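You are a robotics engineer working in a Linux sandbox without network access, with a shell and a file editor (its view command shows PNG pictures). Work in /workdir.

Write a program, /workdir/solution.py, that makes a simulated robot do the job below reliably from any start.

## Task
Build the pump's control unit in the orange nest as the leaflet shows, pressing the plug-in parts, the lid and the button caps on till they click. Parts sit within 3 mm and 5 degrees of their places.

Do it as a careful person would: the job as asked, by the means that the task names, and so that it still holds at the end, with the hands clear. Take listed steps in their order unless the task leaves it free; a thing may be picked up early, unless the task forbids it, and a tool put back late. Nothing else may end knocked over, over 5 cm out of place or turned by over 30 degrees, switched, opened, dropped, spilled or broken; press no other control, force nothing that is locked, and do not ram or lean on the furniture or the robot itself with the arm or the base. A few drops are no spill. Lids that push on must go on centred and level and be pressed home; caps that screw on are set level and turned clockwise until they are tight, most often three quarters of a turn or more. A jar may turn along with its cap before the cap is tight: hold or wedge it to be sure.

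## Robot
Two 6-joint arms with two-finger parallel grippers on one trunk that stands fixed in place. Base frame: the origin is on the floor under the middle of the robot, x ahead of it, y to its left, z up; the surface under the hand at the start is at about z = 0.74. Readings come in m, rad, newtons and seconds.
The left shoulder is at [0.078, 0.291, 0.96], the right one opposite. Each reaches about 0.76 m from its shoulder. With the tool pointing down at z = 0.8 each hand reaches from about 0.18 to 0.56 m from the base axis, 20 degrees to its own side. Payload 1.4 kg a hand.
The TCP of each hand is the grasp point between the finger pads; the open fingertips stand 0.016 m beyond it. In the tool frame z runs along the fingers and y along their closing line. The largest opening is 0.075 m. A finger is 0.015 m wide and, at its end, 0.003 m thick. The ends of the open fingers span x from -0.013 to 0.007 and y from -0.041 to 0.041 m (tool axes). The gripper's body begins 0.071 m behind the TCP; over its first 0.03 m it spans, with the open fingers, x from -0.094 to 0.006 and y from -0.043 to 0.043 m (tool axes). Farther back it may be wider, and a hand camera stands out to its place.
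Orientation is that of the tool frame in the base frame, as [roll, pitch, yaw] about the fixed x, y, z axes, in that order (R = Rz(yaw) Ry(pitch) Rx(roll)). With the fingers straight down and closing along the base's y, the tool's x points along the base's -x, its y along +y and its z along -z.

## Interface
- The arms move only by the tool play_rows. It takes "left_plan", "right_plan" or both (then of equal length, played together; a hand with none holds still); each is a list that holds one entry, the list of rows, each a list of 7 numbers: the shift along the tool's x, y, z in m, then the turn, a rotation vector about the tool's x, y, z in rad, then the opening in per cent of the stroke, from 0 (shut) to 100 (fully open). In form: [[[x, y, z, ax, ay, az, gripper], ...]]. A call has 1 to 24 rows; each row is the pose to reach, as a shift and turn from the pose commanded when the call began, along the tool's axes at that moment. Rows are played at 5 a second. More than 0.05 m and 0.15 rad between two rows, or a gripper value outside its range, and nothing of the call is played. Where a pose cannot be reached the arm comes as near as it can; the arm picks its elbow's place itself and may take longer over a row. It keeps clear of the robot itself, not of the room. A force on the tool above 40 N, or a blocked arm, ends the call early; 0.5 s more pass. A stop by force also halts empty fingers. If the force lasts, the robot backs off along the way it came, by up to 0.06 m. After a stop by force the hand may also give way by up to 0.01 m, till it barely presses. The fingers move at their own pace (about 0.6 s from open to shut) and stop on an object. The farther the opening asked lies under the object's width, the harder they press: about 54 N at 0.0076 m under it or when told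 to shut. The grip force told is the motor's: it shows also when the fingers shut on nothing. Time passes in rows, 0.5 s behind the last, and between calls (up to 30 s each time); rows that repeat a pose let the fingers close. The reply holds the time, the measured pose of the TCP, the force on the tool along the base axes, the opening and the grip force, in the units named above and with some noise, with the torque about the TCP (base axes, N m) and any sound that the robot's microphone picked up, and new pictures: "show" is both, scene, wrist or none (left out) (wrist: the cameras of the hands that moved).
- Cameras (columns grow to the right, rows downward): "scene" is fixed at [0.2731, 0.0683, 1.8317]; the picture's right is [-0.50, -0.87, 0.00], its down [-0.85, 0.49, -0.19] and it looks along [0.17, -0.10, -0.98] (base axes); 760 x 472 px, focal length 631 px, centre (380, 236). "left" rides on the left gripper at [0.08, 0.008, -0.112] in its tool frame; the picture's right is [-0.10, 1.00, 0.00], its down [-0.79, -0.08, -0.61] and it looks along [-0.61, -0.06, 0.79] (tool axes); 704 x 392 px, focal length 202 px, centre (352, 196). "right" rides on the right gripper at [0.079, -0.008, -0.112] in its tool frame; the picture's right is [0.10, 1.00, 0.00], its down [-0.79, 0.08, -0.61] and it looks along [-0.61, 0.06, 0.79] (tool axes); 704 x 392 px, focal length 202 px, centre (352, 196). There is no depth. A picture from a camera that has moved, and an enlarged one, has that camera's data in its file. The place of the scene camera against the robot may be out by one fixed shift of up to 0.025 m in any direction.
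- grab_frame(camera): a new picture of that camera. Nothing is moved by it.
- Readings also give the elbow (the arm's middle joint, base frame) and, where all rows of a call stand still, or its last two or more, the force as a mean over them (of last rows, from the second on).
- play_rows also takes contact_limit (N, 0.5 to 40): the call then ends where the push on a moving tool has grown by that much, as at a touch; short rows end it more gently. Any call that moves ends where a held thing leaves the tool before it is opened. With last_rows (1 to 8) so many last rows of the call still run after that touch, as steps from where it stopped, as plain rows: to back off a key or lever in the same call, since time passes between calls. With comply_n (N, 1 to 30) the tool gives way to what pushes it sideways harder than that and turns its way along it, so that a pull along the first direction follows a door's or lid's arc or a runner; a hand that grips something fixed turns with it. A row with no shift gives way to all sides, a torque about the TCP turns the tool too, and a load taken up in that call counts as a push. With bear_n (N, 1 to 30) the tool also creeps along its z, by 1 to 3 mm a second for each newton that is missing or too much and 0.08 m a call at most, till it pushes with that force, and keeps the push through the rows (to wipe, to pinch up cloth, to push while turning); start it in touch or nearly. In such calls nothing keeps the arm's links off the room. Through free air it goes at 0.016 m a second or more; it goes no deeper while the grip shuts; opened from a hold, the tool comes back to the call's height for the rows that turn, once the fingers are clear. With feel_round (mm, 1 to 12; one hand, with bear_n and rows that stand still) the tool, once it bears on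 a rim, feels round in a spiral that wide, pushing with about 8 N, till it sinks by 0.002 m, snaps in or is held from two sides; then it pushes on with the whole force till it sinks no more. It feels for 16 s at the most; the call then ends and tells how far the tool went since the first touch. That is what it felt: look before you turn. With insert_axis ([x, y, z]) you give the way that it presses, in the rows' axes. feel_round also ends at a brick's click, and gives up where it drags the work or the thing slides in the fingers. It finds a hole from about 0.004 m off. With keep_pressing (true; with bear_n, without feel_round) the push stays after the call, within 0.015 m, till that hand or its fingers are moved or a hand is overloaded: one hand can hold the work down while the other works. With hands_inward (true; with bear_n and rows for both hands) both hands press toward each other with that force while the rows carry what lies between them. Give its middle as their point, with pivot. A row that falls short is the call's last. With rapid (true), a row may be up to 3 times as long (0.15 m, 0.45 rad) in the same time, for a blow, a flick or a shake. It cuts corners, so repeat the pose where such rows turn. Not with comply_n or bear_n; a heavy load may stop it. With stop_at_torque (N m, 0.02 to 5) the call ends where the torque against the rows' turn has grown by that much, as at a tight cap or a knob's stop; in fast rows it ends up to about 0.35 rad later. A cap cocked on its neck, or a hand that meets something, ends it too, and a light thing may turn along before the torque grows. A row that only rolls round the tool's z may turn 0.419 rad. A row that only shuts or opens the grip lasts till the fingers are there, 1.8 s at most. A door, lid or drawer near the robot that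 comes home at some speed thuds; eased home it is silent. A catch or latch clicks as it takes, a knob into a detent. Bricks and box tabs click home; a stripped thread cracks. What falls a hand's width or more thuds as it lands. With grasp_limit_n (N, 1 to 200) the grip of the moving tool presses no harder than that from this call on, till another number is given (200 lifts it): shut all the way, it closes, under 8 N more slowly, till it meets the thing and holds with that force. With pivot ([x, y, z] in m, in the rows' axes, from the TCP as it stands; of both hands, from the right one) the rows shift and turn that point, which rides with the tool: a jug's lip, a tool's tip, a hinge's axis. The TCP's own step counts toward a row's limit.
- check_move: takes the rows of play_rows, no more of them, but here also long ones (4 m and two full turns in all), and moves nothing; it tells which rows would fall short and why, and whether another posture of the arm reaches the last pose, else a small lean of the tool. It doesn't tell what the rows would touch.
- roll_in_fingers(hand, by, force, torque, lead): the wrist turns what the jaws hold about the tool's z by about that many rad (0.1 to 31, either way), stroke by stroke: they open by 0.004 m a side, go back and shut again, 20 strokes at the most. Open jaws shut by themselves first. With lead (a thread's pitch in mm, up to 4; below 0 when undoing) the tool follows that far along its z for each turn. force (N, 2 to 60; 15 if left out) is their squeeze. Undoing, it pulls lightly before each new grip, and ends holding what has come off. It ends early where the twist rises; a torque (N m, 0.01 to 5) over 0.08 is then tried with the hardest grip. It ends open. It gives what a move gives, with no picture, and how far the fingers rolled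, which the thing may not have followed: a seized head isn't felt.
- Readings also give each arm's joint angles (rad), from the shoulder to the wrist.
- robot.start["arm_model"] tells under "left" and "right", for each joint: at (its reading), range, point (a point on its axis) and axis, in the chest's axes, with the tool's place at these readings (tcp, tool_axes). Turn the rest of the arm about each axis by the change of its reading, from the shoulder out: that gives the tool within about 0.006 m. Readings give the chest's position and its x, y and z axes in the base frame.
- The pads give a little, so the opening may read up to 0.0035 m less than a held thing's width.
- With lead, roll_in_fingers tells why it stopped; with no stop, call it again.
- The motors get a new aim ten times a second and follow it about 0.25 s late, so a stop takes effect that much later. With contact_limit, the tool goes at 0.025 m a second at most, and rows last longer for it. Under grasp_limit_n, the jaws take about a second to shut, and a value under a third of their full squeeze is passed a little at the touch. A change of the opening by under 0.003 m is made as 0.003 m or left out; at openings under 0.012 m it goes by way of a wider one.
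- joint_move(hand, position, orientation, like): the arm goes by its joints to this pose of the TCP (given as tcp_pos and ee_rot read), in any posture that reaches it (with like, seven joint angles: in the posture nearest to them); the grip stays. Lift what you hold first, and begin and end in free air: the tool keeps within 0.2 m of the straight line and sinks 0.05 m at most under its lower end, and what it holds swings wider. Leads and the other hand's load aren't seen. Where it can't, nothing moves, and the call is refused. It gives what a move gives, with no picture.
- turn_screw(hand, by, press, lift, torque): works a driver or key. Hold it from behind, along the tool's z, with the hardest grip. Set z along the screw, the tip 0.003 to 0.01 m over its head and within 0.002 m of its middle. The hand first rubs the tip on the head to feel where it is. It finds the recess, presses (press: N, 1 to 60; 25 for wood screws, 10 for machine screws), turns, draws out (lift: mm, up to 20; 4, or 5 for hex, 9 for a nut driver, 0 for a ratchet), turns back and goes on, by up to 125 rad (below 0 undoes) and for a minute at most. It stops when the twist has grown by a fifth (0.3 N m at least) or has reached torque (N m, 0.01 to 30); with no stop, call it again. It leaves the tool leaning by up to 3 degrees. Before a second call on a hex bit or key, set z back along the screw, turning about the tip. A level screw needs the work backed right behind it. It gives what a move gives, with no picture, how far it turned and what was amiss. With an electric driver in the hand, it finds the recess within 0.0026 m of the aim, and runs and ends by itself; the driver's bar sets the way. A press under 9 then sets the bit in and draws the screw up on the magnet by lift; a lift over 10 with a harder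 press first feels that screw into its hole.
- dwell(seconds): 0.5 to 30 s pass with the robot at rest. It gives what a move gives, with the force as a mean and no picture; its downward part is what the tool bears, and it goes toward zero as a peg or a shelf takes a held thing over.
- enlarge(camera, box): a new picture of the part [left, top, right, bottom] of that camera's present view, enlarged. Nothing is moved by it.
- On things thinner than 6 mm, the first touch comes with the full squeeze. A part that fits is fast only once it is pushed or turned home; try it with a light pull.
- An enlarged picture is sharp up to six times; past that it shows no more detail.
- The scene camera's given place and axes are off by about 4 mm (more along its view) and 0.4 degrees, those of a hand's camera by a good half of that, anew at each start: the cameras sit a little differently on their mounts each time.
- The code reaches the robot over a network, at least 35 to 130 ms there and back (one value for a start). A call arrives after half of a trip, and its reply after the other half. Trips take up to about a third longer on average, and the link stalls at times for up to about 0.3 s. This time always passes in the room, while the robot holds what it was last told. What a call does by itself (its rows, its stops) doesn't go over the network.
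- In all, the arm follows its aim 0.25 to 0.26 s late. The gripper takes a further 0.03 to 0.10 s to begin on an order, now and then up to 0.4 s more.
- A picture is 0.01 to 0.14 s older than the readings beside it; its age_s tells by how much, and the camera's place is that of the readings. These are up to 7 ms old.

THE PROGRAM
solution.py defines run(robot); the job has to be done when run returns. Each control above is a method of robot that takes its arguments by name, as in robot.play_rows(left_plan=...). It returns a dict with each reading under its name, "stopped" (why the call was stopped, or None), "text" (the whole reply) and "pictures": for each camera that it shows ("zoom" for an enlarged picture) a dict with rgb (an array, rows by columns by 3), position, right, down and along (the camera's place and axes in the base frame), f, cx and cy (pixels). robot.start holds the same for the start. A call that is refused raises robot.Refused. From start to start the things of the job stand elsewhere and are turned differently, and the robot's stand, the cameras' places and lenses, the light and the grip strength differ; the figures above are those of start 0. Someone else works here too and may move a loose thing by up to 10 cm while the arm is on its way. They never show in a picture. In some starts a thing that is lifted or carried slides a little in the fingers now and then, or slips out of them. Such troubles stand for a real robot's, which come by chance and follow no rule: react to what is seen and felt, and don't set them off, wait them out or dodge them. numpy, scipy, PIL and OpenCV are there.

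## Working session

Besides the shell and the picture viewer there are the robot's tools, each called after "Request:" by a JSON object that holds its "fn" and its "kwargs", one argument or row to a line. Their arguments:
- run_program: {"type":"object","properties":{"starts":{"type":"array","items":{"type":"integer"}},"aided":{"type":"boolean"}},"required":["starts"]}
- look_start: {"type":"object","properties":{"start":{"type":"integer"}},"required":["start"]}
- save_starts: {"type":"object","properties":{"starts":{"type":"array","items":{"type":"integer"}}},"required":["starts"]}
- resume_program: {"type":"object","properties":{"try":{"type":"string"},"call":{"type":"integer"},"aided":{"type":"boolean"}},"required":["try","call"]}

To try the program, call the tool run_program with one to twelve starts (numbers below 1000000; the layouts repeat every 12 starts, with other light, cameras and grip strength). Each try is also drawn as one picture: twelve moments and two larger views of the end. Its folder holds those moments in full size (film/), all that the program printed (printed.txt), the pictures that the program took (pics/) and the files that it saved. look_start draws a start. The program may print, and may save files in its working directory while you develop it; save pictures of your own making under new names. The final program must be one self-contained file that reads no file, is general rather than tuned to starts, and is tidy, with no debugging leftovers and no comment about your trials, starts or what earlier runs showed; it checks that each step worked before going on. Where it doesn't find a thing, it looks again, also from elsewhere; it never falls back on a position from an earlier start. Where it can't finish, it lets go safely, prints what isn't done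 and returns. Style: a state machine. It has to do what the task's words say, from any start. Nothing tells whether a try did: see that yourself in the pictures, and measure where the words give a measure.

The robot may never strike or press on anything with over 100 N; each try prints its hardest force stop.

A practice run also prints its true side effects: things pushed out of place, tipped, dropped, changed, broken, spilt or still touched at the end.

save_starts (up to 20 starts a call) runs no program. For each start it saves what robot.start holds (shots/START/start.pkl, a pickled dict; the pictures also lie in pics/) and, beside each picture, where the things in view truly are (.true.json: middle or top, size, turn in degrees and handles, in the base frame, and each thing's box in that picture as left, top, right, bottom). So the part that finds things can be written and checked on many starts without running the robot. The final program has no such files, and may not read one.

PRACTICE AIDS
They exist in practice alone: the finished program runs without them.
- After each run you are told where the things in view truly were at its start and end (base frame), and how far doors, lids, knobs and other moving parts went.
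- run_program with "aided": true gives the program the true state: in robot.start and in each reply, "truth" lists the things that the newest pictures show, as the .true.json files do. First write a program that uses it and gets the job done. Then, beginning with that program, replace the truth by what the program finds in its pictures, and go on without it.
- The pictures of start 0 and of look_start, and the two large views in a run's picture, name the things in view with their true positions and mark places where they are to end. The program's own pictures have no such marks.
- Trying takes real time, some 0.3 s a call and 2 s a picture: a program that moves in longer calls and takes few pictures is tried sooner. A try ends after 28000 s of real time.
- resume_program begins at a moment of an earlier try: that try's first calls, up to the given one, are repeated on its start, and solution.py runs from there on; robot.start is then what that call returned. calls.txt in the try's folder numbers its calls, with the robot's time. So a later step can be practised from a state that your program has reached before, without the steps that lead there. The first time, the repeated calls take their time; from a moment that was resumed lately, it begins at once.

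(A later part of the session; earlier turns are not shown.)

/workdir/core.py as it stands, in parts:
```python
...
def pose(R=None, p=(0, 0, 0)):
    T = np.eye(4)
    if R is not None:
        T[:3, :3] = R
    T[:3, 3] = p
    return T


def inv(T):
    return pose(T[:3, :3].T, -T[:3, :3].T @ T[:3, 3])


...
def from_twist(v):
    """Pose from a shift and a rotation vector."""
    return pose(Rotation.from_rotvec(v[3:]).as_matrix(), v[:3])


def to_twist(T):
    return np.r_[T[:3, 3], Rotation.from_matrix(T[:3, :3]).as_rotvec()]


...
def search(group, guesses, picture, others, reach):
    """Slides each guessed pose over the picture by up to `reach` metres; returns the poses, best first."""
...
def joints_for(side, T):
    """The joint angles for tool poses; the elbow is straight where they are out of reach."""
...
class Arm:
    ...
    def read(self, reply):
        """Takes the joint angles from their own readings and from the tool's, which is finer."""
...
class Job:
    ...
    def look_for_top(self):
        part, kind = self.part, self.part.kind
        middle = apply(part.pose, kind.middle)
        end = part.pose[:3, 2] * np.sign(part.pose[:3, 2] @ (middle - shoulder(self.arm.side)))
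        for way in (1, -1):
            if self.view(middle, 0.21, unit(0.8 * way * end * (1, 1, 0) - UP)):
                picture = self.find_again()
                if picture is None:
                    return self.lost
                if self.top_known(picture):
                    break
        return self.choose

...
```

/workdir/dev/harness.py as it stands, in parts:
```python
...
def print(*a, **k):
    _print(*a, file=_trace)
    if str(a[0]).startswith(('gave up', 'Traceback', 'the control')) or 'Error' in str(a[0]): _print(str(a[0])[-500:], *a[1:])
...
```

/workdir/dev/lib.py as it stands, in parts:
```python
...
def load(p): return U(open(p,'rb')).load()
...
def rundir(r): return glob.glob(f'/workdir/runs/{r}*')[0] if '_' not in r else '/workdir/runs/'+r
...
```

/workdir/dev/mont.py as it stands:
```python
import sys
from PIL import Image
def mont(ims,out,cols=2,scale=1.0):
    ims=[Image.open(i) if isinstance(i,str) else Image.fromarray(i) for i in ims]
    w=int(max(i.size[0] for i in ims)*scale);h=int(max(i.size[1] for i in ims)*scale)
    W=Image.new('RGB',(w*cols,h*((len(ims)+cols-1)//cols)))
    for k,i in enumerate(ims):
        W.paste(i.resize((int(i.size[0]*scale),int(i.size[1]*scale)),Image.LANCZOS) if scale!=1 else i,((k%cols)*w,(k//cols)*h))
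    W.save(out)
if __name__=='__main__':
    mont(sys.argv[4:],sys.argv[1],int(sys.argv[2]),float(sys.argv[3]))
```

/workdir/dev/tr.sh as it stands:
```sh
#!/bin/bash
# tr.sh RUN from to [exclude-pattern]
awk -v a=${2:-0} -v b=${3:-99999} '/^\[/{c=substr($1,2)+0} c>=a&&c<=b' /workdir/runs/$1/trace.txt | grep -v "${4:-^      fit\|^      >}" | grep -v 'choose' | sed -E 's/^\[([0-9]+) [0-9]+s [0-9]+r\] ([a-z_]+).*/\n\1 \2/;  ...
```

View /workdir/v/o.png

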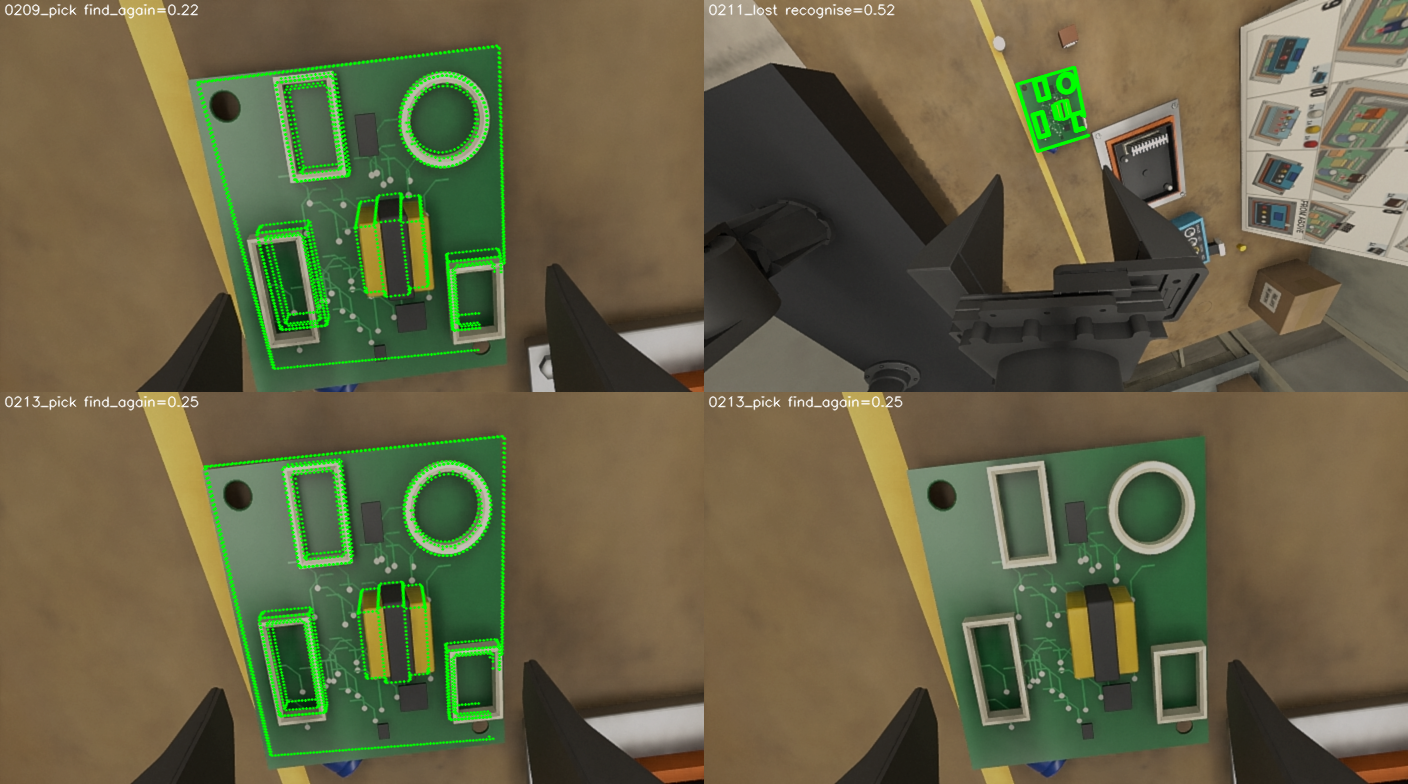

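```bash
cd /workdir && python3 dev/seg.py display 027 2>&1 | grep -A3 "start65\|^65" | cut -c1-600 | head; grep -n "display" runs/027_start65/trace.txt | grep -v choose | head -30 | cut -c1-150
```

```text
65 l40 25 q [-16 62 55 41 7 13] 519 align 538 insert off(-0.5,-0.1 t0.5,-0.3 y-0.1) low(-0.8,0.6,4.3) SNAP19 borne(-0.2,4.7,-4.4 t1,-0) 542 release 546 check (-0.1,-0.1,0.5 s0.57) plan
66 r22 -15 q [ 19 63 54 56 16 -111] 886 align 904 insert off(-0.3,0.6 t0.2,0.3 y-0.0) low(-0.7,1.2,4.2) SNAP19 borne(-4.6,3.4,-7.0 t1,1) 908 release 912 check (1.2,-0.4,1.2 s0.54) plan
67 l22 -10 q [-15 63 54 60 -10 101] 562 align 573 insert off(-0.3,-0.3 t-0.6,0.1 y0.0) low(0.3,-0.9,4.4) SNAP19 borne(-2.4,-2.2,-4.5 t-1,1) 577 release 581 check (0.3,-0.0,0.9 s0.55) plan
68 l40 30 q [-28 66 48 38 14 24] 690 align 759 align 840 align 919 insert off(-0.1,0.2 t0.4,-0.5 y0.2) low(-1.3,1.3,4.8) SNAP19 borne(-1.1,5.5,-6.1 t1,-1) 923 release 927 check (-0.2,0.6,0.5 s0.65) plan
46:[72 171s 254r] look display
248:[460 914s 1245r] plan display
250:[460 914s 1246r] pick display
252:[474 946s 1274r] carry display
254:[477 950s 1282r] set_down display
256:[484 964s 1297r] plan display
258:[484 964s 1299r] pick display
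260:[492 980s 1314r] carry display
262:[496 988s 1327r] set_down display
264:[503 1002s 1341r] plan display
266:[503 1002s 1341r] pick display
268:[516 1029s 1366r] carry display
270:[519 1035s 1376r] align display
277:[538 1069s 1427r] insert display
284:[542 1078s 1448r] release display
285:[546 1086s 1459r] check display
286:display: check [-0.12 -0.07  0.5 ] [-0.35  0.5  -0.52] 0.57 True
```

```bash
cd /workdir && cat > dev/sum.py <<'E'
import sys,re,glob
# per-part time and state sequence
AB={'plan':'p','pick':'P','carry':'c','set_down':'sd','align':'a','insert':'I','release':'','check':'k','look':'L','lost':'LOST','recover':'REC','replan':'rp','put_aside':'ASIDE','fetch':'F','look_for_top':'T','search_nest':'SN','survey':'SURV','push_home':'PUSH'}
for d in sorted(glob.glob(f'/workdir/runs/{sys.argv[1]}_*'),key=lambda d:int(d.split('start')[-1])):
    if len(sys.argv)>2 and d.split('start')[-1] not in sys.argv[2:]: continue
    seq=[];last=None
    for l in open(d+'/trace.txt'):
        m=re.match(r'\[(\d+) (\d+)s \d+r\] (\w+) ?(.*)',l)
        if not m or m[3] in('choose','prepare','calibrate'): continue
        if m[4]!=last: seq.append([m[4],int(m[1]),int(m[2]),[]]);last=m[4]
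        seq[-1][3].append(AB.get(m[3],m[3]));end=int(m[2])
    out=[]
    for a,b in zip(seq,seq[1:]+[[0,0,end]]):
        s=''.join(x if len(x)<3 else ' '+x+' ' for x in a[3]).replace('pPcsd','R').replace('pPcaIk','ok')
        if re.fullmatch(r'(L|LT|R*ok| SURV |finish)',s) and b[2]-a[2]<260: continue
        out.append(f'{a[0][:6]}@{a[1]}({b[2]-a[2]}s):{s}')
    print(d.split('start')[-1],end,' | '.join(out))
E
python3 dev/sum.py 027
```

```text
60 1818 capaci@204(170s):pPcrpcsdpP LOST LTRok | relay@289(120s):RpPcacaIk | fuse c@352(305s):RpPRRok | first @775(132s):RpPcacaIk | second@842(111s):ok finish 
61 210 fuse c@84(26s):FPc ASIDE  REC 
62 1540 case@82(174s):pPc REC  LOST SNpPcaIaIk | fuse c@369(179s):RpPc REC  LOST Lok | displa@462(223s):pP REC  LOST LRpPcrpcsdok | second@753(59s):ok finish 
63 1955 case@80(375s):pPca REC ca REC ca REC ca REC cacaIk | relay@414(156s):RpP LOST LRok | fuse c@495(212s):RpPcrpcsdRok | displa@606(130s):RpPcaIaIk | first @865(142s):pP LOST LRok | second@939(114s):pP LOST Lok finish 
64 1568 heat s@61(17s):LL | displa@76(6s):LL | second@89(15s):LLL | lid@99(42s):FPc ASIDE sdL | relay@316(190s):RpPcrpcsdRok | second@733(167s):RpPRok finish 
65 1707 lid@548(350s):RpPcaIa REC crpcsdok | second@833(73s):ok finish 
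66 2206 heat s@117(135s):pPcaIacaIk | relay@396(385s):RpP LOST LpP LOST LpP LOST LpP LOST LRpP LOST LTRpPc REC  LOST LpPc REC  LOST LRok | fuse c@598(465s):RpP LOST LRpPcaIaIaIaIacaIk | red ca@953(282s):R REC  LOST LRRpPc REC  LOST LRok | yellow@1099(109s):pP LOST LpPcaI
67 1613 displa@89(0s):F | lid@89(49s):FPc ASIDE sdL | displa@111(70s):FPc ASIDE sdL | case@146(85s):pP REC  LOST ok | board@226(104s):pP REC  LOST ok | relay@330(235s):pPcrpcsdpPcrpcsdpPcrp ASIDE sdLRok | second@798(53s):ok finish 
68 2204 heat s@58(52s):LLLL | displa@89(9s):LL | fuse c@102(42s):FPc ASIDE sdL | displa@121(52s):FPc ASIDE sdL | fuse c@441(417s):RpP LOST LRpPcaIaaIaIk | displa@656(509s):RpPcaaaIk | lid@929(124s):RpP LOST ok | yellow@1090(27s):pPc
69 526 fuse c@93(49s):FPc ASIDE sdL | first @114(43s):FPc ASIDE sdL | board@191(133s):pPc REC  LOST pP LOST pP LOST pP LOST pP LOST pP LOST pP LOST pP LOST pP LOST pP LOST pP LOST pP LOST pP LOST pP LOST pP LOST pP LOST p
70 1962 capaci@80(58s):FPc ASIDE sdL | board@219(61s):pP LOST ok | fuse c@390(140s):Rok PUSH k | yellow@680(159s):pP LOST LRok | second@869(292s):RpPcaaIk finish 
71 1917 fuse c@373(233s):RpPRRok | first @704(433s):RRpPpP LOST LpPcrpcsdpPcrpcsdpPcrp ASIDE sdLpP LOST LpPcrpcsdpPcrpcsdp | second@905(74s):pPcacaIk finish 
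```

```bash
cd /workdir && W=400 dev/tr.sh 027_start65 546 690; cd dev; cat > a.py <<'E'
from lib import *
log,truth=load('/workdir/runs/027_start65/log.pkl')
np.set_printoptions(precision=3)
last=None
for c,t in truth['number display']:
    if c>540 and (last is None or np.linalg.norm(np.array(t['centre'])-last)>0.003): print(c,t['centre'],t.get('tilt'));last=np.array(t['centre'])
E
python3 a.py
```

```text
|546 check|display: check [-0.1 -0.0 0.5] [-0.3 0.5 -0.5] 0.5 True
548 plan; right w=48 [630 -80 794] tilt 40 q [23 62 59 20 -9 -8] -> bench up=1.0 [331 169 794] tilt 40 q [59 47 89 5 6 9]
548 pick, 565 carry, 568 set_down, 574 plan; left w=48 [337 183 794] tilt 25 q [-17 22 123 38 -25 -96] -> SEAT [588 152 817] tilt 25 q [-16 59 54 44 7 13]
574 pick, 590 carry, 593 align; off [-2.7 -19.6 0.2] [-4.7 0.4 -0.7] gap 34.7; off [-0.3 2.6 0.0] [1.1 -0.1 -0.0] gap 5.2; off [0.9 2.9 0.1] [0.5 0.2 -0.0] gap 9.2; off [1.3 1.3 0.0] [1.0 -0.1 -0.2] gap 9.6; off [1.0 3.2 0.1] [-0.1 0.0 -0.1] gap 9.3; off [1.1 2.8 0.1] [-0.3 -0. -0.0] gap 11.0; off [-0.3 1.2 0.0] [0.4 -0.2 -0.0] gap 9.3
666 insert; lowered [1.5 3.2 8.1] [1.1 -0.3 -0.1]; pressed 7; pressed 13; pressed 19; borne [-0.3 -0.7 4.4] [0.1 0.0 0.0]; seen [0.3 4.3 7.3] [4.0 -0.0 -0.0]
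673 align; off [-0.3 2.7 0.1] [2.4 0.3 0.0] gap 13.6; off [-0.6 -10.5 -0.4] [-0.9 0.1 -0.5] gap -0.2|move interrupted: stopped in row 20 (left hand): the arm was blocked
684 recover, 686 carry, 689 replan; left w=48 [335 176 797] tilt -10 q [-37 26 119 39 9 -75] -> bench up=1.0 [368 407 797] tilt -10 q [30 34 107 46 -9 59]
689 carry|, 
541 [0.597, 0.152, 0.777] 1
684 [0.46, 0.191, 0.757] 180
```

```bash
cd /workdir/dev && cat > calls.py <<'E'
from lib import *
r,a,b,h=sys.argv[1],int(sys.argv[2]),int(sys.argv[3]),sys.argv[4]
log,truth=load(f'{rundir(r)}/log.pkl')
for c,n,kw,r in log:
    if a<=c<=b and n!='enlarge':
        p=kw.get(h+'_plan')
        if p: print(c,len(p[0]),np.round(np.array(p[0][-1][:3])*1000).astype(int),np.round(np.degrees(p[0][-1][3:6])).astype(int),np.round(np.array(r.get(h+'_tcp_pos',[0]))*1000).astype(int),np.round(np.degrees(r.get(h+'_joint angles',[0]))[[0,1,3,4,5,6]],1),np.round(r.get(h+'_contact_force')).astype(int),round(r.get(h+'_gripper_width')*1000,1))
    elif a<=c<=b: print(c,n)
E
python3 calls.py 027_start65 592 612 left; python3 calls.py 027_start65 662 686 left
```

```text
592 19 [ 67 248 -21] [ -47    3 -100] [584 155 858] [16.5 57.4 47.6 53.3 96.7 12.8] [-2  0 -2] 47.0
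593 enlarge
594 enlarge
595 4 [-6  0 10] [ 0 -2  0] [596 154 852] [16.4 58.6 47.  50.7 97.5 12.8] [1 0 0] 47.0
596 7 [2 0 2] [0 1 0] [596 156 849] [16.2 59.4 46.1 51.1 97.4 12.7] [1 1 0] 47.0
597 7 [-4  0 -6] [ 0 -1  0] [596 156 850] [16.2 59.4 45.8 51.6 97.2 12.8] [ 0  1 -1] 47.0
598 7 [ 0  0 -1] [0 0 0] [595 156 851] [16.2 59.5 45.4 52.  97.2 12.8] [-2  2 -1] 47.0
599 7 [4 0 6] [0 1 0] [596 157 852] [16.1 59.6 45.2 52.2 97.1 12.8] [ 1  0 -1] 47.0
600 6 [ 6 -1 14] [ 0 -1  0] [594 156 830] [16.3 59.1 51.1 46.4 97.4 12.8] [ 2  0 -1] 47.0
601 7 [ 3 -2  4] [0 1 0] [594 154 829] [16.6 59.5 50.4 46.8 97.9 13.2] [ 0  0 -1] 47.0
602 7 [-5  0 -6] [ 0 -1  0] [594 154 831] [16.6 59.5 50.  47.2 97.7 12.9] [-1  0  0] 47.0
603 7 [4 0 5] [0 1 0] [596 153 832] [16.6 59.6 49.6 47.2 97.7 13.2] [ 2 -1  0] 47.0
604 7 [1 0 1] [0 0 0] [596 153 831] [16.6 60.2 48.8 47.7 97.8 13. ] [0 0 0] 47.0
605 7 [-1  0 -1] [0 0 0] [595 154 831] [16.6 60.3 48.4 48.3 97.8 13.1] [-1  0 -1] 47.0
606 7 [0 0 0] [0 0 0] [596 154 832] [16.6 60.5 47.9 48.7 97.8 13.2] [-2  0  0] 47.0
607 7 [0 0 0] [0 0 0] [597 153 833] [16.6 61.  46.7 49.4 97.6 13.2] [ 2 -1  0] 47.0
608 7 [-4  0 -9] [ 0 -2  0] [594 154 832] [16.6 58.9 51.1 46.3 97.6 13.3] [ 2  0 -1] 47.0
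609 7 [5 0 9] [0 1 0] [596 152 833] [16.7 59.  50.7 46.4 97.6 13.1] [ 2 -1  0] 47.0
610 7 [0 0 0] [0 0 0] [595 153 828] [16.7 59.9 50.  46.9 97.9 13.1] [-1  0 -1] 47.0
611 enlarge
612 7 [-4 -1 -5] [0 0 0] [595 152 832] [16.7 59.9 49.  47.8 97.8 13.3] [-2  0 -1] 47.0
662 7 [2 0 0] [0 0 0] [600 153 831] [16.2 66.  36.9 56.1 96.7 13. ] [-2  0  0] 47.0
663 7 [0 0 0] [0 0 0] [600 154 832] [16.2 66.4 36.1 56.8 96.8 13. ] [ 0 -1  0] 47.0
664 7 [-3  1 -9] [ 0 -2  0] [597 154 830] [16.2 63.5 42.2 52.8 96.8 13. ] [ 1  0 -1] 47.0
665 7 [5 0 9] [0 1 0] [598 154 831] [16.2 63.5 41.9 53.  96.8 13. ] [0 0 0] 47.0
666 enlarge
667 7 [10  1 15] [0 2 0] [598 154 824] [16.2 64.9 40.8 53.2 96.9 13. ] [-3  1  2] 47.0
668 6 [13  2  7] [-1  2  0] [598 154 824] [16.2 65.  40.6 53.5 97.  13. ] [-1  0  4] 47.0
669 9 [23  3 20] [-1  4  0] [597 155 823] [16.2 65.2 40.4 53.7 97.  13. ] [-1  0  9] 47.0
670 9 [23  3 21] [-1  4  0] [595 155 820] [16.2 65.3 40.6 54.  97.  13.1] [-2  0 18] 47.0
671 10 [-53  -5 -63] [  2 -11  -1] [597 154 823] [16.3 65.4 39.8 54.2 97.  13.1] [-1  0  1] 47.0
672 enlarge
673 7 [-16  -2 -21] [ 0 -2  0] [599 153 837] [16.3 66.  35.5 57.6 97.  13.1] [-1  1 -2] 47.0
674 enlarge
675 4 [12  5 -1] [1 3 0] [590 156 836] [16.  66.1 35.3 60.3 96.1 13.1] [-1  0 -1] 47.0
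676 7 [1 0 5] [0 0 0] [591 158 839] [15.8 66.4 34.1 61.  95.9 13. ] [-1  0 -1] 47.0
677 7 [-1  0  0] [0 0 0] [593 158 839] [15.7 67.2 32.5 61.6 95.9 12.9] [ 2 -1  0] 47.0
678 7 [-1  0 -1] [0 0 0] [593 157 839] [15.7 68.1 30.6 62.7 95.7 12.9] [0 0 0] 47.0
679 7 [-2  0 -1] [0 0 0] [594 158 838] [15.6 68.2 30.5 62.7 95.7 12.9] [1 0 0] 47.0
680 6 [ 5 -1 18] [0 2 0] [598 156 830] [15.7 75.9 17.1 69.  95.7 12.9] [1 0 0] 47.0
681 7 [ -4  -2 -11] [ 0 -1  0] [593 155 824] [15.9 75.6 18.8 69.1 95.7 13.1] [ 2  0 -2] 47.0
682 2 [8 2 8] [0 2 0] [592 156 821] [15.9 74.1 22.5 67.  95.7 13.1] [2 0 0] 47.0
683 enlarge
684 20 [311  80 -29] [-1  2  0] [419 211 833] [ 16.    9.4 140.8 -13.3  97.4  10.1] [-1  0  3] 47.0
685 4 [0 0 0] [0 0 0] [419 211 833] [ 16.    9.4 140.8 -13.2  97.3  10.1] [0 0 0] 47.0
686 7 [-44  -3 -42] [ 0 -1  0] [409 214 877] [ 15.9   1.4 134.6   4.4  97.   10.1] [ 0  0 -1] 47.0
```

```bash
cd /workdir/dev && cat > c23.py <<'E'
import re,glob,sys,numpy as np
from lib import load
rows=[]
for d in sorted(glob.glob('/workdir/runs/02[5-9]_*')+glob.glob('/workdir/runs/03*_*')):
    L=open(d+'/trace.txt').read().split('\n');cur=None
    try: log={c:r for c,n,kw,r in load(d+'/log.pkl')[0]}
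    except Exception: continue
    for l in L:
        m=re.search(r'(left|right) w=.*-> SEAT .*tilt (-?\d+) q \[(.*)\]',l)
        if m: hand=m[1];tilt=int(m[2]);q=[int(x) for x in m[3].split()]
        m=re.match(r'\[(\d+) (\d+)s \d+r\] (\w+) ?(.*)',l)
        if not m: continue
        if m[3]=='align' and cur is None: cur=dict(run=d[-11:],part=m[4],c0=int(m[1]),tilt=tilt,el=q[2],ins=0,first=None,hand=hand)
        elif cur and m[3]=='insert':
            cur['ins']+=1
            if cur['first'] is None:
                cur['first']=int(m[1])-cur['c0']
                c=int(m[1])
                while hand+'_joint angles' not in log[c]: c-=1
                cur['real']=np.degrees(log[c][hand+'_joint angles'][3])
        elif cur and m[3] in('release','recover','put_aside','replan'):
            cur['end']=m[3];cur['n']=int(m[1])-cur['c0']
            if cur['first'] is not None: rows.append(cur)
            cur=None
for big in (0,1):
  R=[r for r in rows if (r['part'] in('lid','case','board','heat sink'))==big]
  print('large' if big else 'small')
  for lo,hi in((0,45),(45,50),(50,54),(54,58),(58,63),(63,70),(70,120)):
    s=[r for r in R if lo<=r['real']<hi]
    if s: print(f' elbow {lo}-{hi} n={len(s)} first calls med {np.median([r["first"] for r in s]):.0f} mean {np.mean([r["first"] for r in s]):.0f} inserts {np.mean([r["ins"] for r in s]):.2f} ok1 {np.mean([r["ins"]==1 and r["end"]=="release" for r in s]):.2f} planned {np.mean([r["el"] for r in s]):.0f}')
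  for lo,hi in((0,8),(8,18),(18,27),(27,32),(32,40)):
    s=[r for r in R if lo<=abs(r['tilt'])<hi]
    if s: print(f' tilt {lo}-{hi} n={len(s)} first calls med {np.median([r["first"] for r in s]):.0f} mean {np.mean([r["first"] for r in s]):.0f} inserts {np.mean([r["ins"] for r in s]):.2f} ok1 {np.mean([r["ins"]==1 and r["end"]=="release" for r in s]):.2f}')
for p in dict.fromkeys(r['part'] for r in rows):
    s=[r for r in rows if r['part']==p]
    print(f'{p} n={len(s)} first {np.mean([r["first"] for r in s]):.0f} inserts {np.mean([r["ins"] for r in s]):.2f} ok1 {np.mean([r["ins"]==1 and r["end"]=="release" for r in s]):.2f}', [(r['run'][-2:],r['ins'],r['tilt'],round(r['real'])) for r in s if r['ins']>1 or r['end']!='release'])
E
python3 c23.py; cat ../src/3_parts.py | sed -n 1,142p | grep -n "Kind(\|play\|entry" | cut -c1-200
```

```text
small
 elbow 0-45 n=10 first calls med 25 mean 56 inserts 1.00 ok1 1.00 planned 49
 elbow 45-50 n=27 first calls med 18 mean 25 inserts 1.15 ok1 0.93 planned 52
 elbow 50-54 n=55 first calls med 15 mean 23 inserts 1.02 ok1 0.98 planned 54
 elbow 54-58 n=51 first calls med 14 mean 17 inserts 1.18 ok1 0.94 planned 57
 elbow 58-63 n=46 first calls med 12 mean 14 inserts 1.20 ok1 0.93 planned 61
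 elbow 63-70 n=25 first calls med 10 mean 14 inserts 1.00 ok1 1.00 planned 65
 elbow 70-120 n=24 first calls med 12 mean 15 inserts 1.00 ok1 1.00 planned 80
 tilt 0-8 n=158 first calls med 12 mean 17 inserts 1.06 ok1 0.97
 tilt 8-18 n=37 first calls med 15 mean 23 inserts 1.19 ok1 0.95
 tilt 18-27 n=35 first calls med 17 mean 20 inserts 1.11 ok1 0.97
 tilt 27-32 n=5 first calls med 31 mean 65 inserts 1.20 ok1 0.80
 tilt 32-40 n=3 first calls med 39 mean 40 inserts 1.67 ok1 0.67
large
 elbow 0-45 n=10 first calls med 14 mean 20 inserts 1.60 ok1 0.80 planned 44
 elbow 45-50 n=12 first calls med 15 mean 16 inserts 1.08 ok1 0.92 planned 50
 elbow 50-54 n=23 first calls med 10 mean 14 inserts 1.00 ok1 1.00 planned 53
 elbow 54-58 n=26 first calls med 10 mean 15 inserts 1.04 ok1 0.96 planned 55
 elbow 58-63 n=6 first calls med 8 mean 10 inserts 1.67 ok1 0.83 planned 59
 elbow 63-70 n=30 first calls med 8 mean 14 inserts 1.10 ok1 0.90 planned 64
 elbow 70-120 n=26 first calls med 10 mean 11 inserts 1.00 ok1 1.00 planned 74
 tilt 0-8 n=61 first calls med 10 mean 13 inserts 1.07 ok1 0.98
 tilt 8-18 n=38 first calls med 10 mean 13 inserts 1.08 ok1 0.92
 tilt 18-27 n=25 first calls med 10 mean 15 inserts 1.28 ok1 0.88
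 tilt 27-32 n=5 first calls med 17 mean 31 inserts 1.00 ok1 1.00
 tilt 32-40 n=4 first calls med 8 mean 12 inserts 1.25 ok1 0.75
case n=34 first 10 inserts 1.09 ok1 0.94 [('56', 3, -10, 64), ('62', 2, 10, 46)]
heat sink n=32 first 16 inserts 1.03 ok1 0.97 [('66', 2, 35, 55)]
board n=33 first 11 inserts 1.21 ok1 0.94 [('48', 2, 25, 70), ('56', 7, -20, 43)]
capacitor n=32 first 17 inserts 1.00 ok1 1.00 []
relay n=32 first 17 inserts 1.09 ok1 0.97 [('42', 4, 5, 48)]
fuse carrier n=32 first 21 inserts 1.38 ok1 0.91 [('38', 7, -10, 57), ('66', 5, -5, 62), ('68', 3, 35, 54)]
display n=30 first 30 inserts 1.27 ok1 0.83 [('42', 2, -15, 50), ('47', 2, -5, 56), ('50', 2, 30, 48), ('55', 5, -25, 61), ('63', 2, -5, 59)]
lid n=34 first 19 inserts 1.12 ok1 0.91 [('48', 1, -10, 68), ('51', 5, -5, 58), ('65', 1, 25, 42)]
red cap n=31 first 15 inserts 1.00 ok1 1.00 []
first white cap n=27 first 21 inserts 1.00 ok1 1.00 []
second white cap n=27 first 21 inserts 1.00 ok1 1.00 []
yellow cap n=27 first 18 inserts 1.00 ok1 1.00 []
18:    entry:  how far it goes down from the first touch to its seat
19:    play:   how far off it may come down and still be led in
24:    def __init__(self, colour, solids, turns=1, rests=(), holds=(), levels=(), marks=(), entry=0.0, play=1.2, detour=0.0,
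28:        self.marks, self.entry, self.play = np.array(marks) * MM, entry * MM, play
58:    return Kind(colour, [Block(colour, (-x / 2, x / 2), (-y / 2, y / 2), (0, z), bevel=0.58), *more], 2, ON_ANY_FACE,
63:    return Kind(colour, pin(colour, (0, 0), 7.96, (0, 11.95), (1.2, 1.2)), ROUND, ON_SIDE_OR_TOP,
102:NEST = Kind('orange', [Block('metal', (-97, 97), (-77, 77), (-8.4, 0), bevel=0.5),
104:CASE = Kind('black', case_solids(), levels=(11.5, 13), entry=10, play=2.6,
108:SINK = Kind('mirror', sink_solids(), 2, (('y', 90),), levels=(19, 23), entry=9.1,
110:BOARD = Kind('green', board_solids(), levels=(11.5, 15), entry=9.3, play=1.9, detour=1,
112:CAPACITOR = Kind('navy', [Drum('navy', (0, 0), 9.2, (0, 0.9), flare=0.8), *pin('navy', (0, 0), 10, (0.9, 29.9), (1, 1)),
119:DISPLAY = Kind('black', [Block('black', (-16, 16), (-5.9, 5.9), (0, 23), bevel=0.5),
122:               2, (('x', 77.5), ('y', 80), ('x', 180)), levels=(16, 22), entry=7, crown=34,
124:LID = Kind('blue', lid_solids(), levels=(35.5, 37), entry=6, play=1.6, detour=-2.5, crown=35,
136:    ('display', DISPLAY, 'board', (-12.5, 28, 1.8)),
```

```bash
cd /workdir/dev && cat > a.py <<'E'
from lib import *
log,truth=load('/workdir/runs/027_start65/log.pkl')
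h='left';s=1;C=None
def rd(r):
    a=r[h+'_joint angles'];return np.array([-s*a[0],a[1],a[3],a[4],s*(a[5]-math.pi/2),s*a[6]])
k=0
for c,n,kw,r in log:
    if n=='joint_move' and kw['hand']==h: C=pose(Rotation.from_euler('xyz',kw['orientation']).as_matrix(),kw['position'])
    p=kw.get(h+'_plan')
    if p and C is not None:
        C=C@from_twist(np.array(p[0][-1][:6]));k+=1
        T=pose(Rotation.from_euler('xyz',r[h+'_ee_rot']).as_matrix(),r[h+'_tcp_pos'])
        if k%25==0 or 600<c<611: print(c,k,np.round((C[:3,3]-T[:3,3])*1000,1),np.round(np.degrees(to_twist(inv(T)@C)[3:]),1))
        if r['stopped']: C=T;print('reset')
E
python3 a.py; grep -l "settle" *.py
```

```text
73 25 [ 2.5 -5.3 -1.9] [ 0.7  0.1 -0.1]
106 50 [ 3.6 -1.4 -0.7] [0.4 0.1 0.1]
137 75 [ 3.9 -1.1  8.7] [ 1.3  0.5 -0. ]
164 100 [ 0.2 -1.  -0.7] [-0.1  0.2  0.1]
193 125 [1.2 2.6 5.1] [ 0.4 -1.2 -1. ]
222 150 [ 2.2 -1.6  8.1] [0.9 0.5 0.3]
252 175 [-0.8  1.5 -0.1] [ 0.2 -0.1  0.2]
280 200 [-1.2  0.6 -2.1] [-0.5  0.1  0.1]
308 225 [ 4.3 -0.7  9.3] [-0.8 -0.8  0.1]
336 250 [4.9 1.8 6.8] [-0.4 -0.1  1. ]
365 275 [ 0.8  0.3 -0.8] [-0.1  0.1  0.1]
394 300 [ 1.  -0.1  2.6] [-0.  -0.3  0.1]
423 325 [-1.1  0.3 -5.6] [-0.4  0.5  0. ]
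451 350 [ -2.7   1.6 -10.8] [-0.3  1.1  0.3]
524 375 [-3.1  1.  -9. ] [0.2 0.7 0.1]
578 400 [-3.2 -1.8 -1.8] [ 0.7 -0.3  0.5]
601 420 [ 1.9 -0.8  2.1] [ 0.3 -0.6  0. ]
602 421 [ 4.3 -1.   7.8] [ 0.3 -1.2 -0.3]
603 422 [1.9 0.1 0.3] [ 0.1 -0.3  0. ]
604 423 [ 0.7 -0.3  0.9] [ 0.1 -0.3 -0.1]
605 424 [ 2.9 -0.7  2.7] [ 0.2 -0.7 -0.1]
606 425 [ 2.2 -0.8  1.3] [ 0.2 -0.5 -0.1]
607 426 [ 1.2 -0.1  0.6] [ 0.1 -0.4 -0.1]
608 427 [ 3.9 -0.9 12.2] [ 0.3 -1.5 -0. ]
609 428 [1.9 0.8 0.6] [ 0.1 -0.3 -0.1]
610 429 [2.3 0.  4.3] [ 0.1 -0.7 -0. ]
634 450 [1.5 0.  1.1] [ 0.1 -0.3 -0. ]
661 475 [ 2.9 -0.8  4.7] [ 0.1 -0.6 -0.1]
reset
691 500 [ 7.4 -2.3  6.7] [ 2.9  0.6 -0.2]
721 525 [ -4.8   1.7 -13.5] [-0.9  2.   0.5]
750 550 [ 5.  -2.9  4.4] [-1.  -0.5  0.8]
779 575 [ 8.4 -1.5  2.4] [ 1.3 -0.7  0.3]
809 600 [ 9.6 -1.7  3.8] [-1.6  1.6 -0.3]
839 625 [ 8.4  1.  -3.4] [-0.6  1.8  0.3]
870 650 [ 9.7 -4.6 22.3] [-3.   1.8 -0.4]
e1.py
ex8.py
```

```bash
cd /workdir/dev && cat > a.py <<'E'
from lib import *
log,truth=load('/workdir/runs/027_start65/log.pkl')
h='left';s=1;C=None;q0=np.zeros(6)
for c,n,kw,r in log:
    if n=='joint_move' and kw['hand']==h: C=pose(Rotation.from_euler('xyz',kw['orientation']).as_matrix(),kw['position'])
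    p=kw.get(h+'_plan')
    if p and C is not None:
        C=C@from_twist(np.array(p[0][-1][:6]))
        T=pose(Rotation.from_euler('xyz',r[h+'_ee_rot']).as_matrix(),r[h+'_tcp_pos'])
        a=r[h+'_joint angles'];q=np.array([-s*a[0],a[1],a[3],a[4],s*(a[5]-math.pi/2),s*a[6]])
        if 594<c<634: print(c,'cmd-q',np.round(np.degrees(joints_for(s,C)-q)[1:4],2),'cmd-q0',np.round(np.degrees(joints_for(s,C)-q0)[1:4],2),'dq',np.round(np.degrees(q-q0)[1:4],2),'el',round(math.degrees(q[2]),1))
        q0=q
E
python3 a.py
```

```text
595 cmd-q [-0.13  0.28 -0.82] cmd-q0 [ 1.08 -0.35 -3.4 ] dq [ 1.2  -0.63 -2.58] el 47.0
596 cmd-q [-0.19  0.17 -0.24] cmd-q0 [ 0.61 -0.69  0.16] dq [ 0.8  -0.86  0.4 ] el 46.1
597 cmd-q [-0.55 -0.28 -0.16] cmd-q0 [-0.55 -0.63  0.35] dq [ 0.   -0.34  0.52] el 45.8
598 cmd-q [-0.58 -0.24 -0.16] cmd-q0 [-0.53 -0.64  0.24] dq [ 0.06 -0.4   0.4 ] el 45.4
599 cmd-q [ 0.24 -0.48 -0.08] cmd-q0 [ 0.35 -0.65  0.1 ] dq [ 0.11 -0.17  0.17] el 45.2
600 cmd-q [-0.59  0.02 -0.44] cmd-q0 [-1.1   5.92 -6.22] dq [-0.52  5.9  -5.79] el 51.1
601 cmd-q [-0.14 -0.03 -0.41] cmd-q0 [ 0.26 -0.71 -0.01] dq [ 0.4  -0.69  0.4 ] el 50.4
602 cmd-q [-0.6  -0.27 -0.39] cmd-q0 [-0.6  -0.68  0.02] dq [ 0.  -0.4  0.4] el 50.0
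603 cmd-q [ 0.16 -0.3  -0.12] cmd-q0 [ 0.27 -0.7  -0.12] dq [ 0.11 -0.4   0.  ] el 49.6
604 cmd-q [-0.18  0.09 -0.28] cmd-q0 [ 0.45 -0.71  0.24] dq [ 0.63 -0.8   0.52] el 48.8
605 cmd-q [ 0.02 -0.38 -0.2 ] cmd-q0 [ 0.08 -0.78  0.38] dq [ 0.06 -0.4   0.57] el 48.4
606 cmd-q [-0.05 -0.18 -0.36] cmd-q0 [ 0.18 -0.7   0.04] dq [ 0.23 -0.52  0.4 ] el 47.9
607 cmd-q [-0.28  0.43 -0.65] cmd-q0 [ 0.23 -0.77  0.04] dq [ 0.52 -1.2   0.69] el 46.7
608 cmd-q [-1.19 -0.13 -0.17] cmd-q0 [-3.31  4.28 -3.27] dq [-2.12  4.41 -3.09] el 51.1
609 cmd-q [ 0.13 -0.27 -0.22] cmd-q0 [ 0.24 -0.67 -0.1 ] dq [ 0.11 -0.4   0.11] el 50.7
610 cmd-q [-0.47 -0.03 -0.33] cmd-q0 [ 0.39 -0.71  0.19] dq [ 0.86 -0.69  0.52] el 50.0
612 cmd-q [-0.68  0.04 -0.53] cmd-q0 [-0.68 -0.99  0.33] dq [ 0.   -1.03  0.86] el 49.0
613 cmd-q [-0.06 -0.3  -0.05] cmd-q0 [ 0.34 -0.7  -0.05] dq [ 0.4 -0.4  0. ] el 48.6
614 cmd-q [ 0.05 -0.57 -0.23] cmd-q0 [ 0.16 -0.75  0.4 ] dq [ 0.11 -0.17  0.63] el 48.4
615 cmd-q [-0.03 -0.1  -0.24] cmd-q0 [ 0.26 -0.79 -0.07] dq [ 0.29 -0.69  0.17] el 47.7
616 cmd-q [ 0.18 -0.6   0.2 ] cmd-q0 [ 0.18 -0.71  0.2 ] dq [ 0.   -0.11  0.  ] el 47.6
617 cmd-q [ 0.01 -0.47 -0.06] cmd-q0 [ 0.36 -0.76  0.46] dq [ 0.34 -0.29  0.52] el 47.3
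618 cmd-q [ 0.1  -0.22 -0.16] cmd-q0 [ 0.16 -0.85  0.24] dq [ 0.06 -0.63  0.4 ] el 46.7
619 cmd-q [-0.14  0.23 -0.4 ] cmd-q0 [ 0.38 -0.74  0.17] dq [ 0.52 -0.97  0.57] el 45.7
620 cmd-q [ 0.01 -0.03 -0.29] cmd-q0 [ 0.29 -0.77  0.23] dq [ 0.29 -0.74  0.52] el 45.0
621 cmd-q [ 0.06 -0.12 -0.04] cmd-q0 [ 0.4  -0.81  0.25] dq [ 0.34 -0.69  0.29] el 44.3
623 cmd-q [ 0.03 -0.12 -0.48] cmd-q0 [ 0.49 -0.92  0.55] dq [ 0.46 -0.8   1.03] el 43.5
624 cmd-q [ 0.04 -0.17 -0.23] cmd-q0 [ 0.38 -0.86 -0.05] dq [ 0.34 -0.69  0.17] el 42.8
625 cmd-q [ 0.   -0.38  0.05] cmd-q0 [ 0.4  -0.89  0.28] dq [ 0.4  -0.52  0.23] el 42.3
626 cmd-q [-0.13 -0.64  0.14] cmd-q0 [ 0.27 -0.93  0.54] dq [ 0.4  -0.29  0.4 ] el 42.0
627 cmd-q [-0.6  0.1 -0.4] cmd-q0 [-0.72 -0.87  0.4 ] dq [-0.11 -0.97  0.8 ] el 41.0
628 cmd-q [ 0.41 -1.55  0.87] cmd-q0 [ 0.58 -0.98  0.24] dq [ 0.17  0.57 -0.63] el 41.6
629 cmd-q [-0.73 -0.23 -0.24] cmd-q0 [-0.5  -0.92  0.79] dq [ 0.23 -0.69  1.03] el 40.9
630 cmd-q [-0.18  0.31 -0.62] cmd-q0 [ 0.39 -1.01  0.07] dq [ 0.57 -1.32  0.69] el 39.6
631 cmd-q [-0.8  -0.92  0.25] cmd-q0 [-4.01  5.67 -3.88] dq [-3.21  6.59 -4.13] el 46.2
632 cmd-q [ 0.03  0.05 -0.23] cmd-q0 [ 0.43 -1.04 -0.23] dq [ 0.4  -1.09  0.  ] el 45.1
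```

```bash
cd /workdir && cat > dev/c24.py <<'E'
import re,glob,sys
from lib import *
# every pick that did not lead to carry
for d in sorted(glob.glob(f'/workdir/runs/{sys.argv[1]}_*'),key=lambda d:int(d.split('start')[-1])):
    L=open(d+'/trace.txt').read().split('\n');log={c:(n,kw,r) for c,n,kw,r in load(d+'/log.pkl')[0]}
    st=[(i,re.match(r'\[(\d+) (\d+)s \d+r\] (\w+) ?(.*)',l)) for i,l in enumerate(L)];st=[(i,m) for i,m in st if m]
    for (i,a),(j,b) in zip(st,st[1:]):
        if a[3]=='pick' and b[3] not in('carry','recover') and not(d.endswith('69') and int(a[1])>210):
            fits=' '.join(re.sub(r'\s+fit ','',l) for l in L[i+1:j] if 'find_again' in l)
            pl=re.sub(r'\s+',' ',L[i-1])[:60].split('->')[0]
            h='left' if 'left' in pl else 'right'
            w=min([log[c][2].get(h+'_gripper_width',1) for c in range(int(a[1])+1,int(b[1])+1)])
            print(d[-2:],a[1],a[4][:8],'->',b[3],int(b[1])-int(a[1]),'calls',fits.replace('find_again/',''),f'wmin {w*1000:.1f}',pl)
E
cd dev; python3 c24.py 027
```

```text
60 228 capacito -> lost 3 calls 231 navy=0.09 wmin 74.5  left w=20 [370 302 761] tilt -40 q [ 28 37 137 5 -42 89] 
60 376 fuse car -> choose 5 calls 381 brown=0.41 wmin 75.0  left w=12 [300 -82 768] tilt -5 q [-51 55 73 52 -7 68] 
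63 435 relay -> lost 2 calls 437 orange=0.39 wmin 75.0  right w=22 [304 -11 761] tilt -40 q [ 32 59 85 54 36 -53] -
63 865 first wh -> lost 5 calls 870 white=0.37 wmin 30.6  right w=12 [ 586 -414 759] tilt 20 q [-14 62 59 40 15 45] -
63 939 second w -> lost 5 calls 944 white=0.35 wmin 30.6  right w=12 [ 517 -260 758] tilt 0 q [ 8 58 68 50 1 39] 
64 758 second w -> choose 4 calls 762 white=0.55 wmin 74.5  left w=16 [332 15 757] tilt 50 q [-43 31 143 -45 -13 -16] -
66 416 relay -> lost 4 calls 420 orange=0.62 wmin 34.8  left w=22 [335 63 761] tilt -40 q [-20 55 93 50 -34 64] 
66 424 relay -> lost 2 calls 426 orange=0.56 wmin 74.8  left w=22 [333 61 761] tilt -40 q [-21 55 94 49 -34 64] 
66 430 relay -> lost 2 calls 432 orange=0.56 wmin 74.8  left w=22 [333 61 761] tilt -40 q [-21 55 94 49 -34 64] 
66 436 relay -> lost 2 calls 438 orange=0.56 wmin 74.8  left w=22 [334 61 761] tilt -40 q [-21 55 94 49 -34 64] 
66 463 relay -> lost 5 calls 468 orange=0.06 wmin 38.9  right w=13 [326 59 769] tilt 5 q [ 51 51 79 45 -2 -53] 
66 619 fuse car -> lost 5 calls 624 brown=0.34 wmin 36.8  left w=24 [333 68 761] tilt -40 q [-20 55 95 49 -34 64] 
66 1099 yellow c -> lost 4 calls 1103 yellow=0.35 wmin 74.8  right w=12 [ 410 -421 758] tilt 0 q [-27 40 103 35 2 -66] -
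68 463 fuse car -> lost 4 calls 467 brown=0.35 wmin 74.9  left w=24 [344 10 761] tilt -40 q [-27 57 89 45 -38 72] 
68 955 lid -> lost 5 calls 960 blue=0.10 wmin 75.0  left w=48 [331 -6 794] tilt 30 q [-43 39 96 42 -29 -87] 
69 206 board -> lost 3 calls 209 green=0.22 wmin 75.0  left w=20 [404 304 761] tilt -5 q [-10 35 115 32 6 -88] 
70 219 board -> lost 2 calls 221 green=0.02 wmin 74.8  left w=20 [471 456 761] tilt -5 q [20 69 48 70 -1 -9] 
70 680 yellow c -> lost 4 calls 684 yellow=0.28 wmin 30.6  right w=12 [ 555 -376 758] tilt 0 q [-14 65 55 60 1 -90] 
71 397 fuse car -> choose 4 calls 401 brown=0.40 wmin 75.0  left w=12 [296 18 768] tilt -5 q [-42 42 99 42 -3 64] 
71 748 first wh -> choose 4 calls 752 white=0.42 wmin 75.0  left w=16 [343 4 758] tilt 0 q [-40 45 94 42 1 88] 
71 752 first wh -> lost 15 calls 755 white=0.74 wmin 0.0  left w=16 [336 -10 761] tilt -40 q [-67 65 73 61 38 -60] 
71 849 first wh -> lost 2 calls 851 white=0.26 wmin 75.0  right w=12 [ 458 -401 758] tilt -0 q [-16 54 77 51 1 -13] -
```

```bash
cd /workdir/dev && python3 lib.py 027_start63 870 944 437 027_start66 420 624 1103 027_start68 467 027_start70 684 027_start71 851
```

```text
(no output)
```

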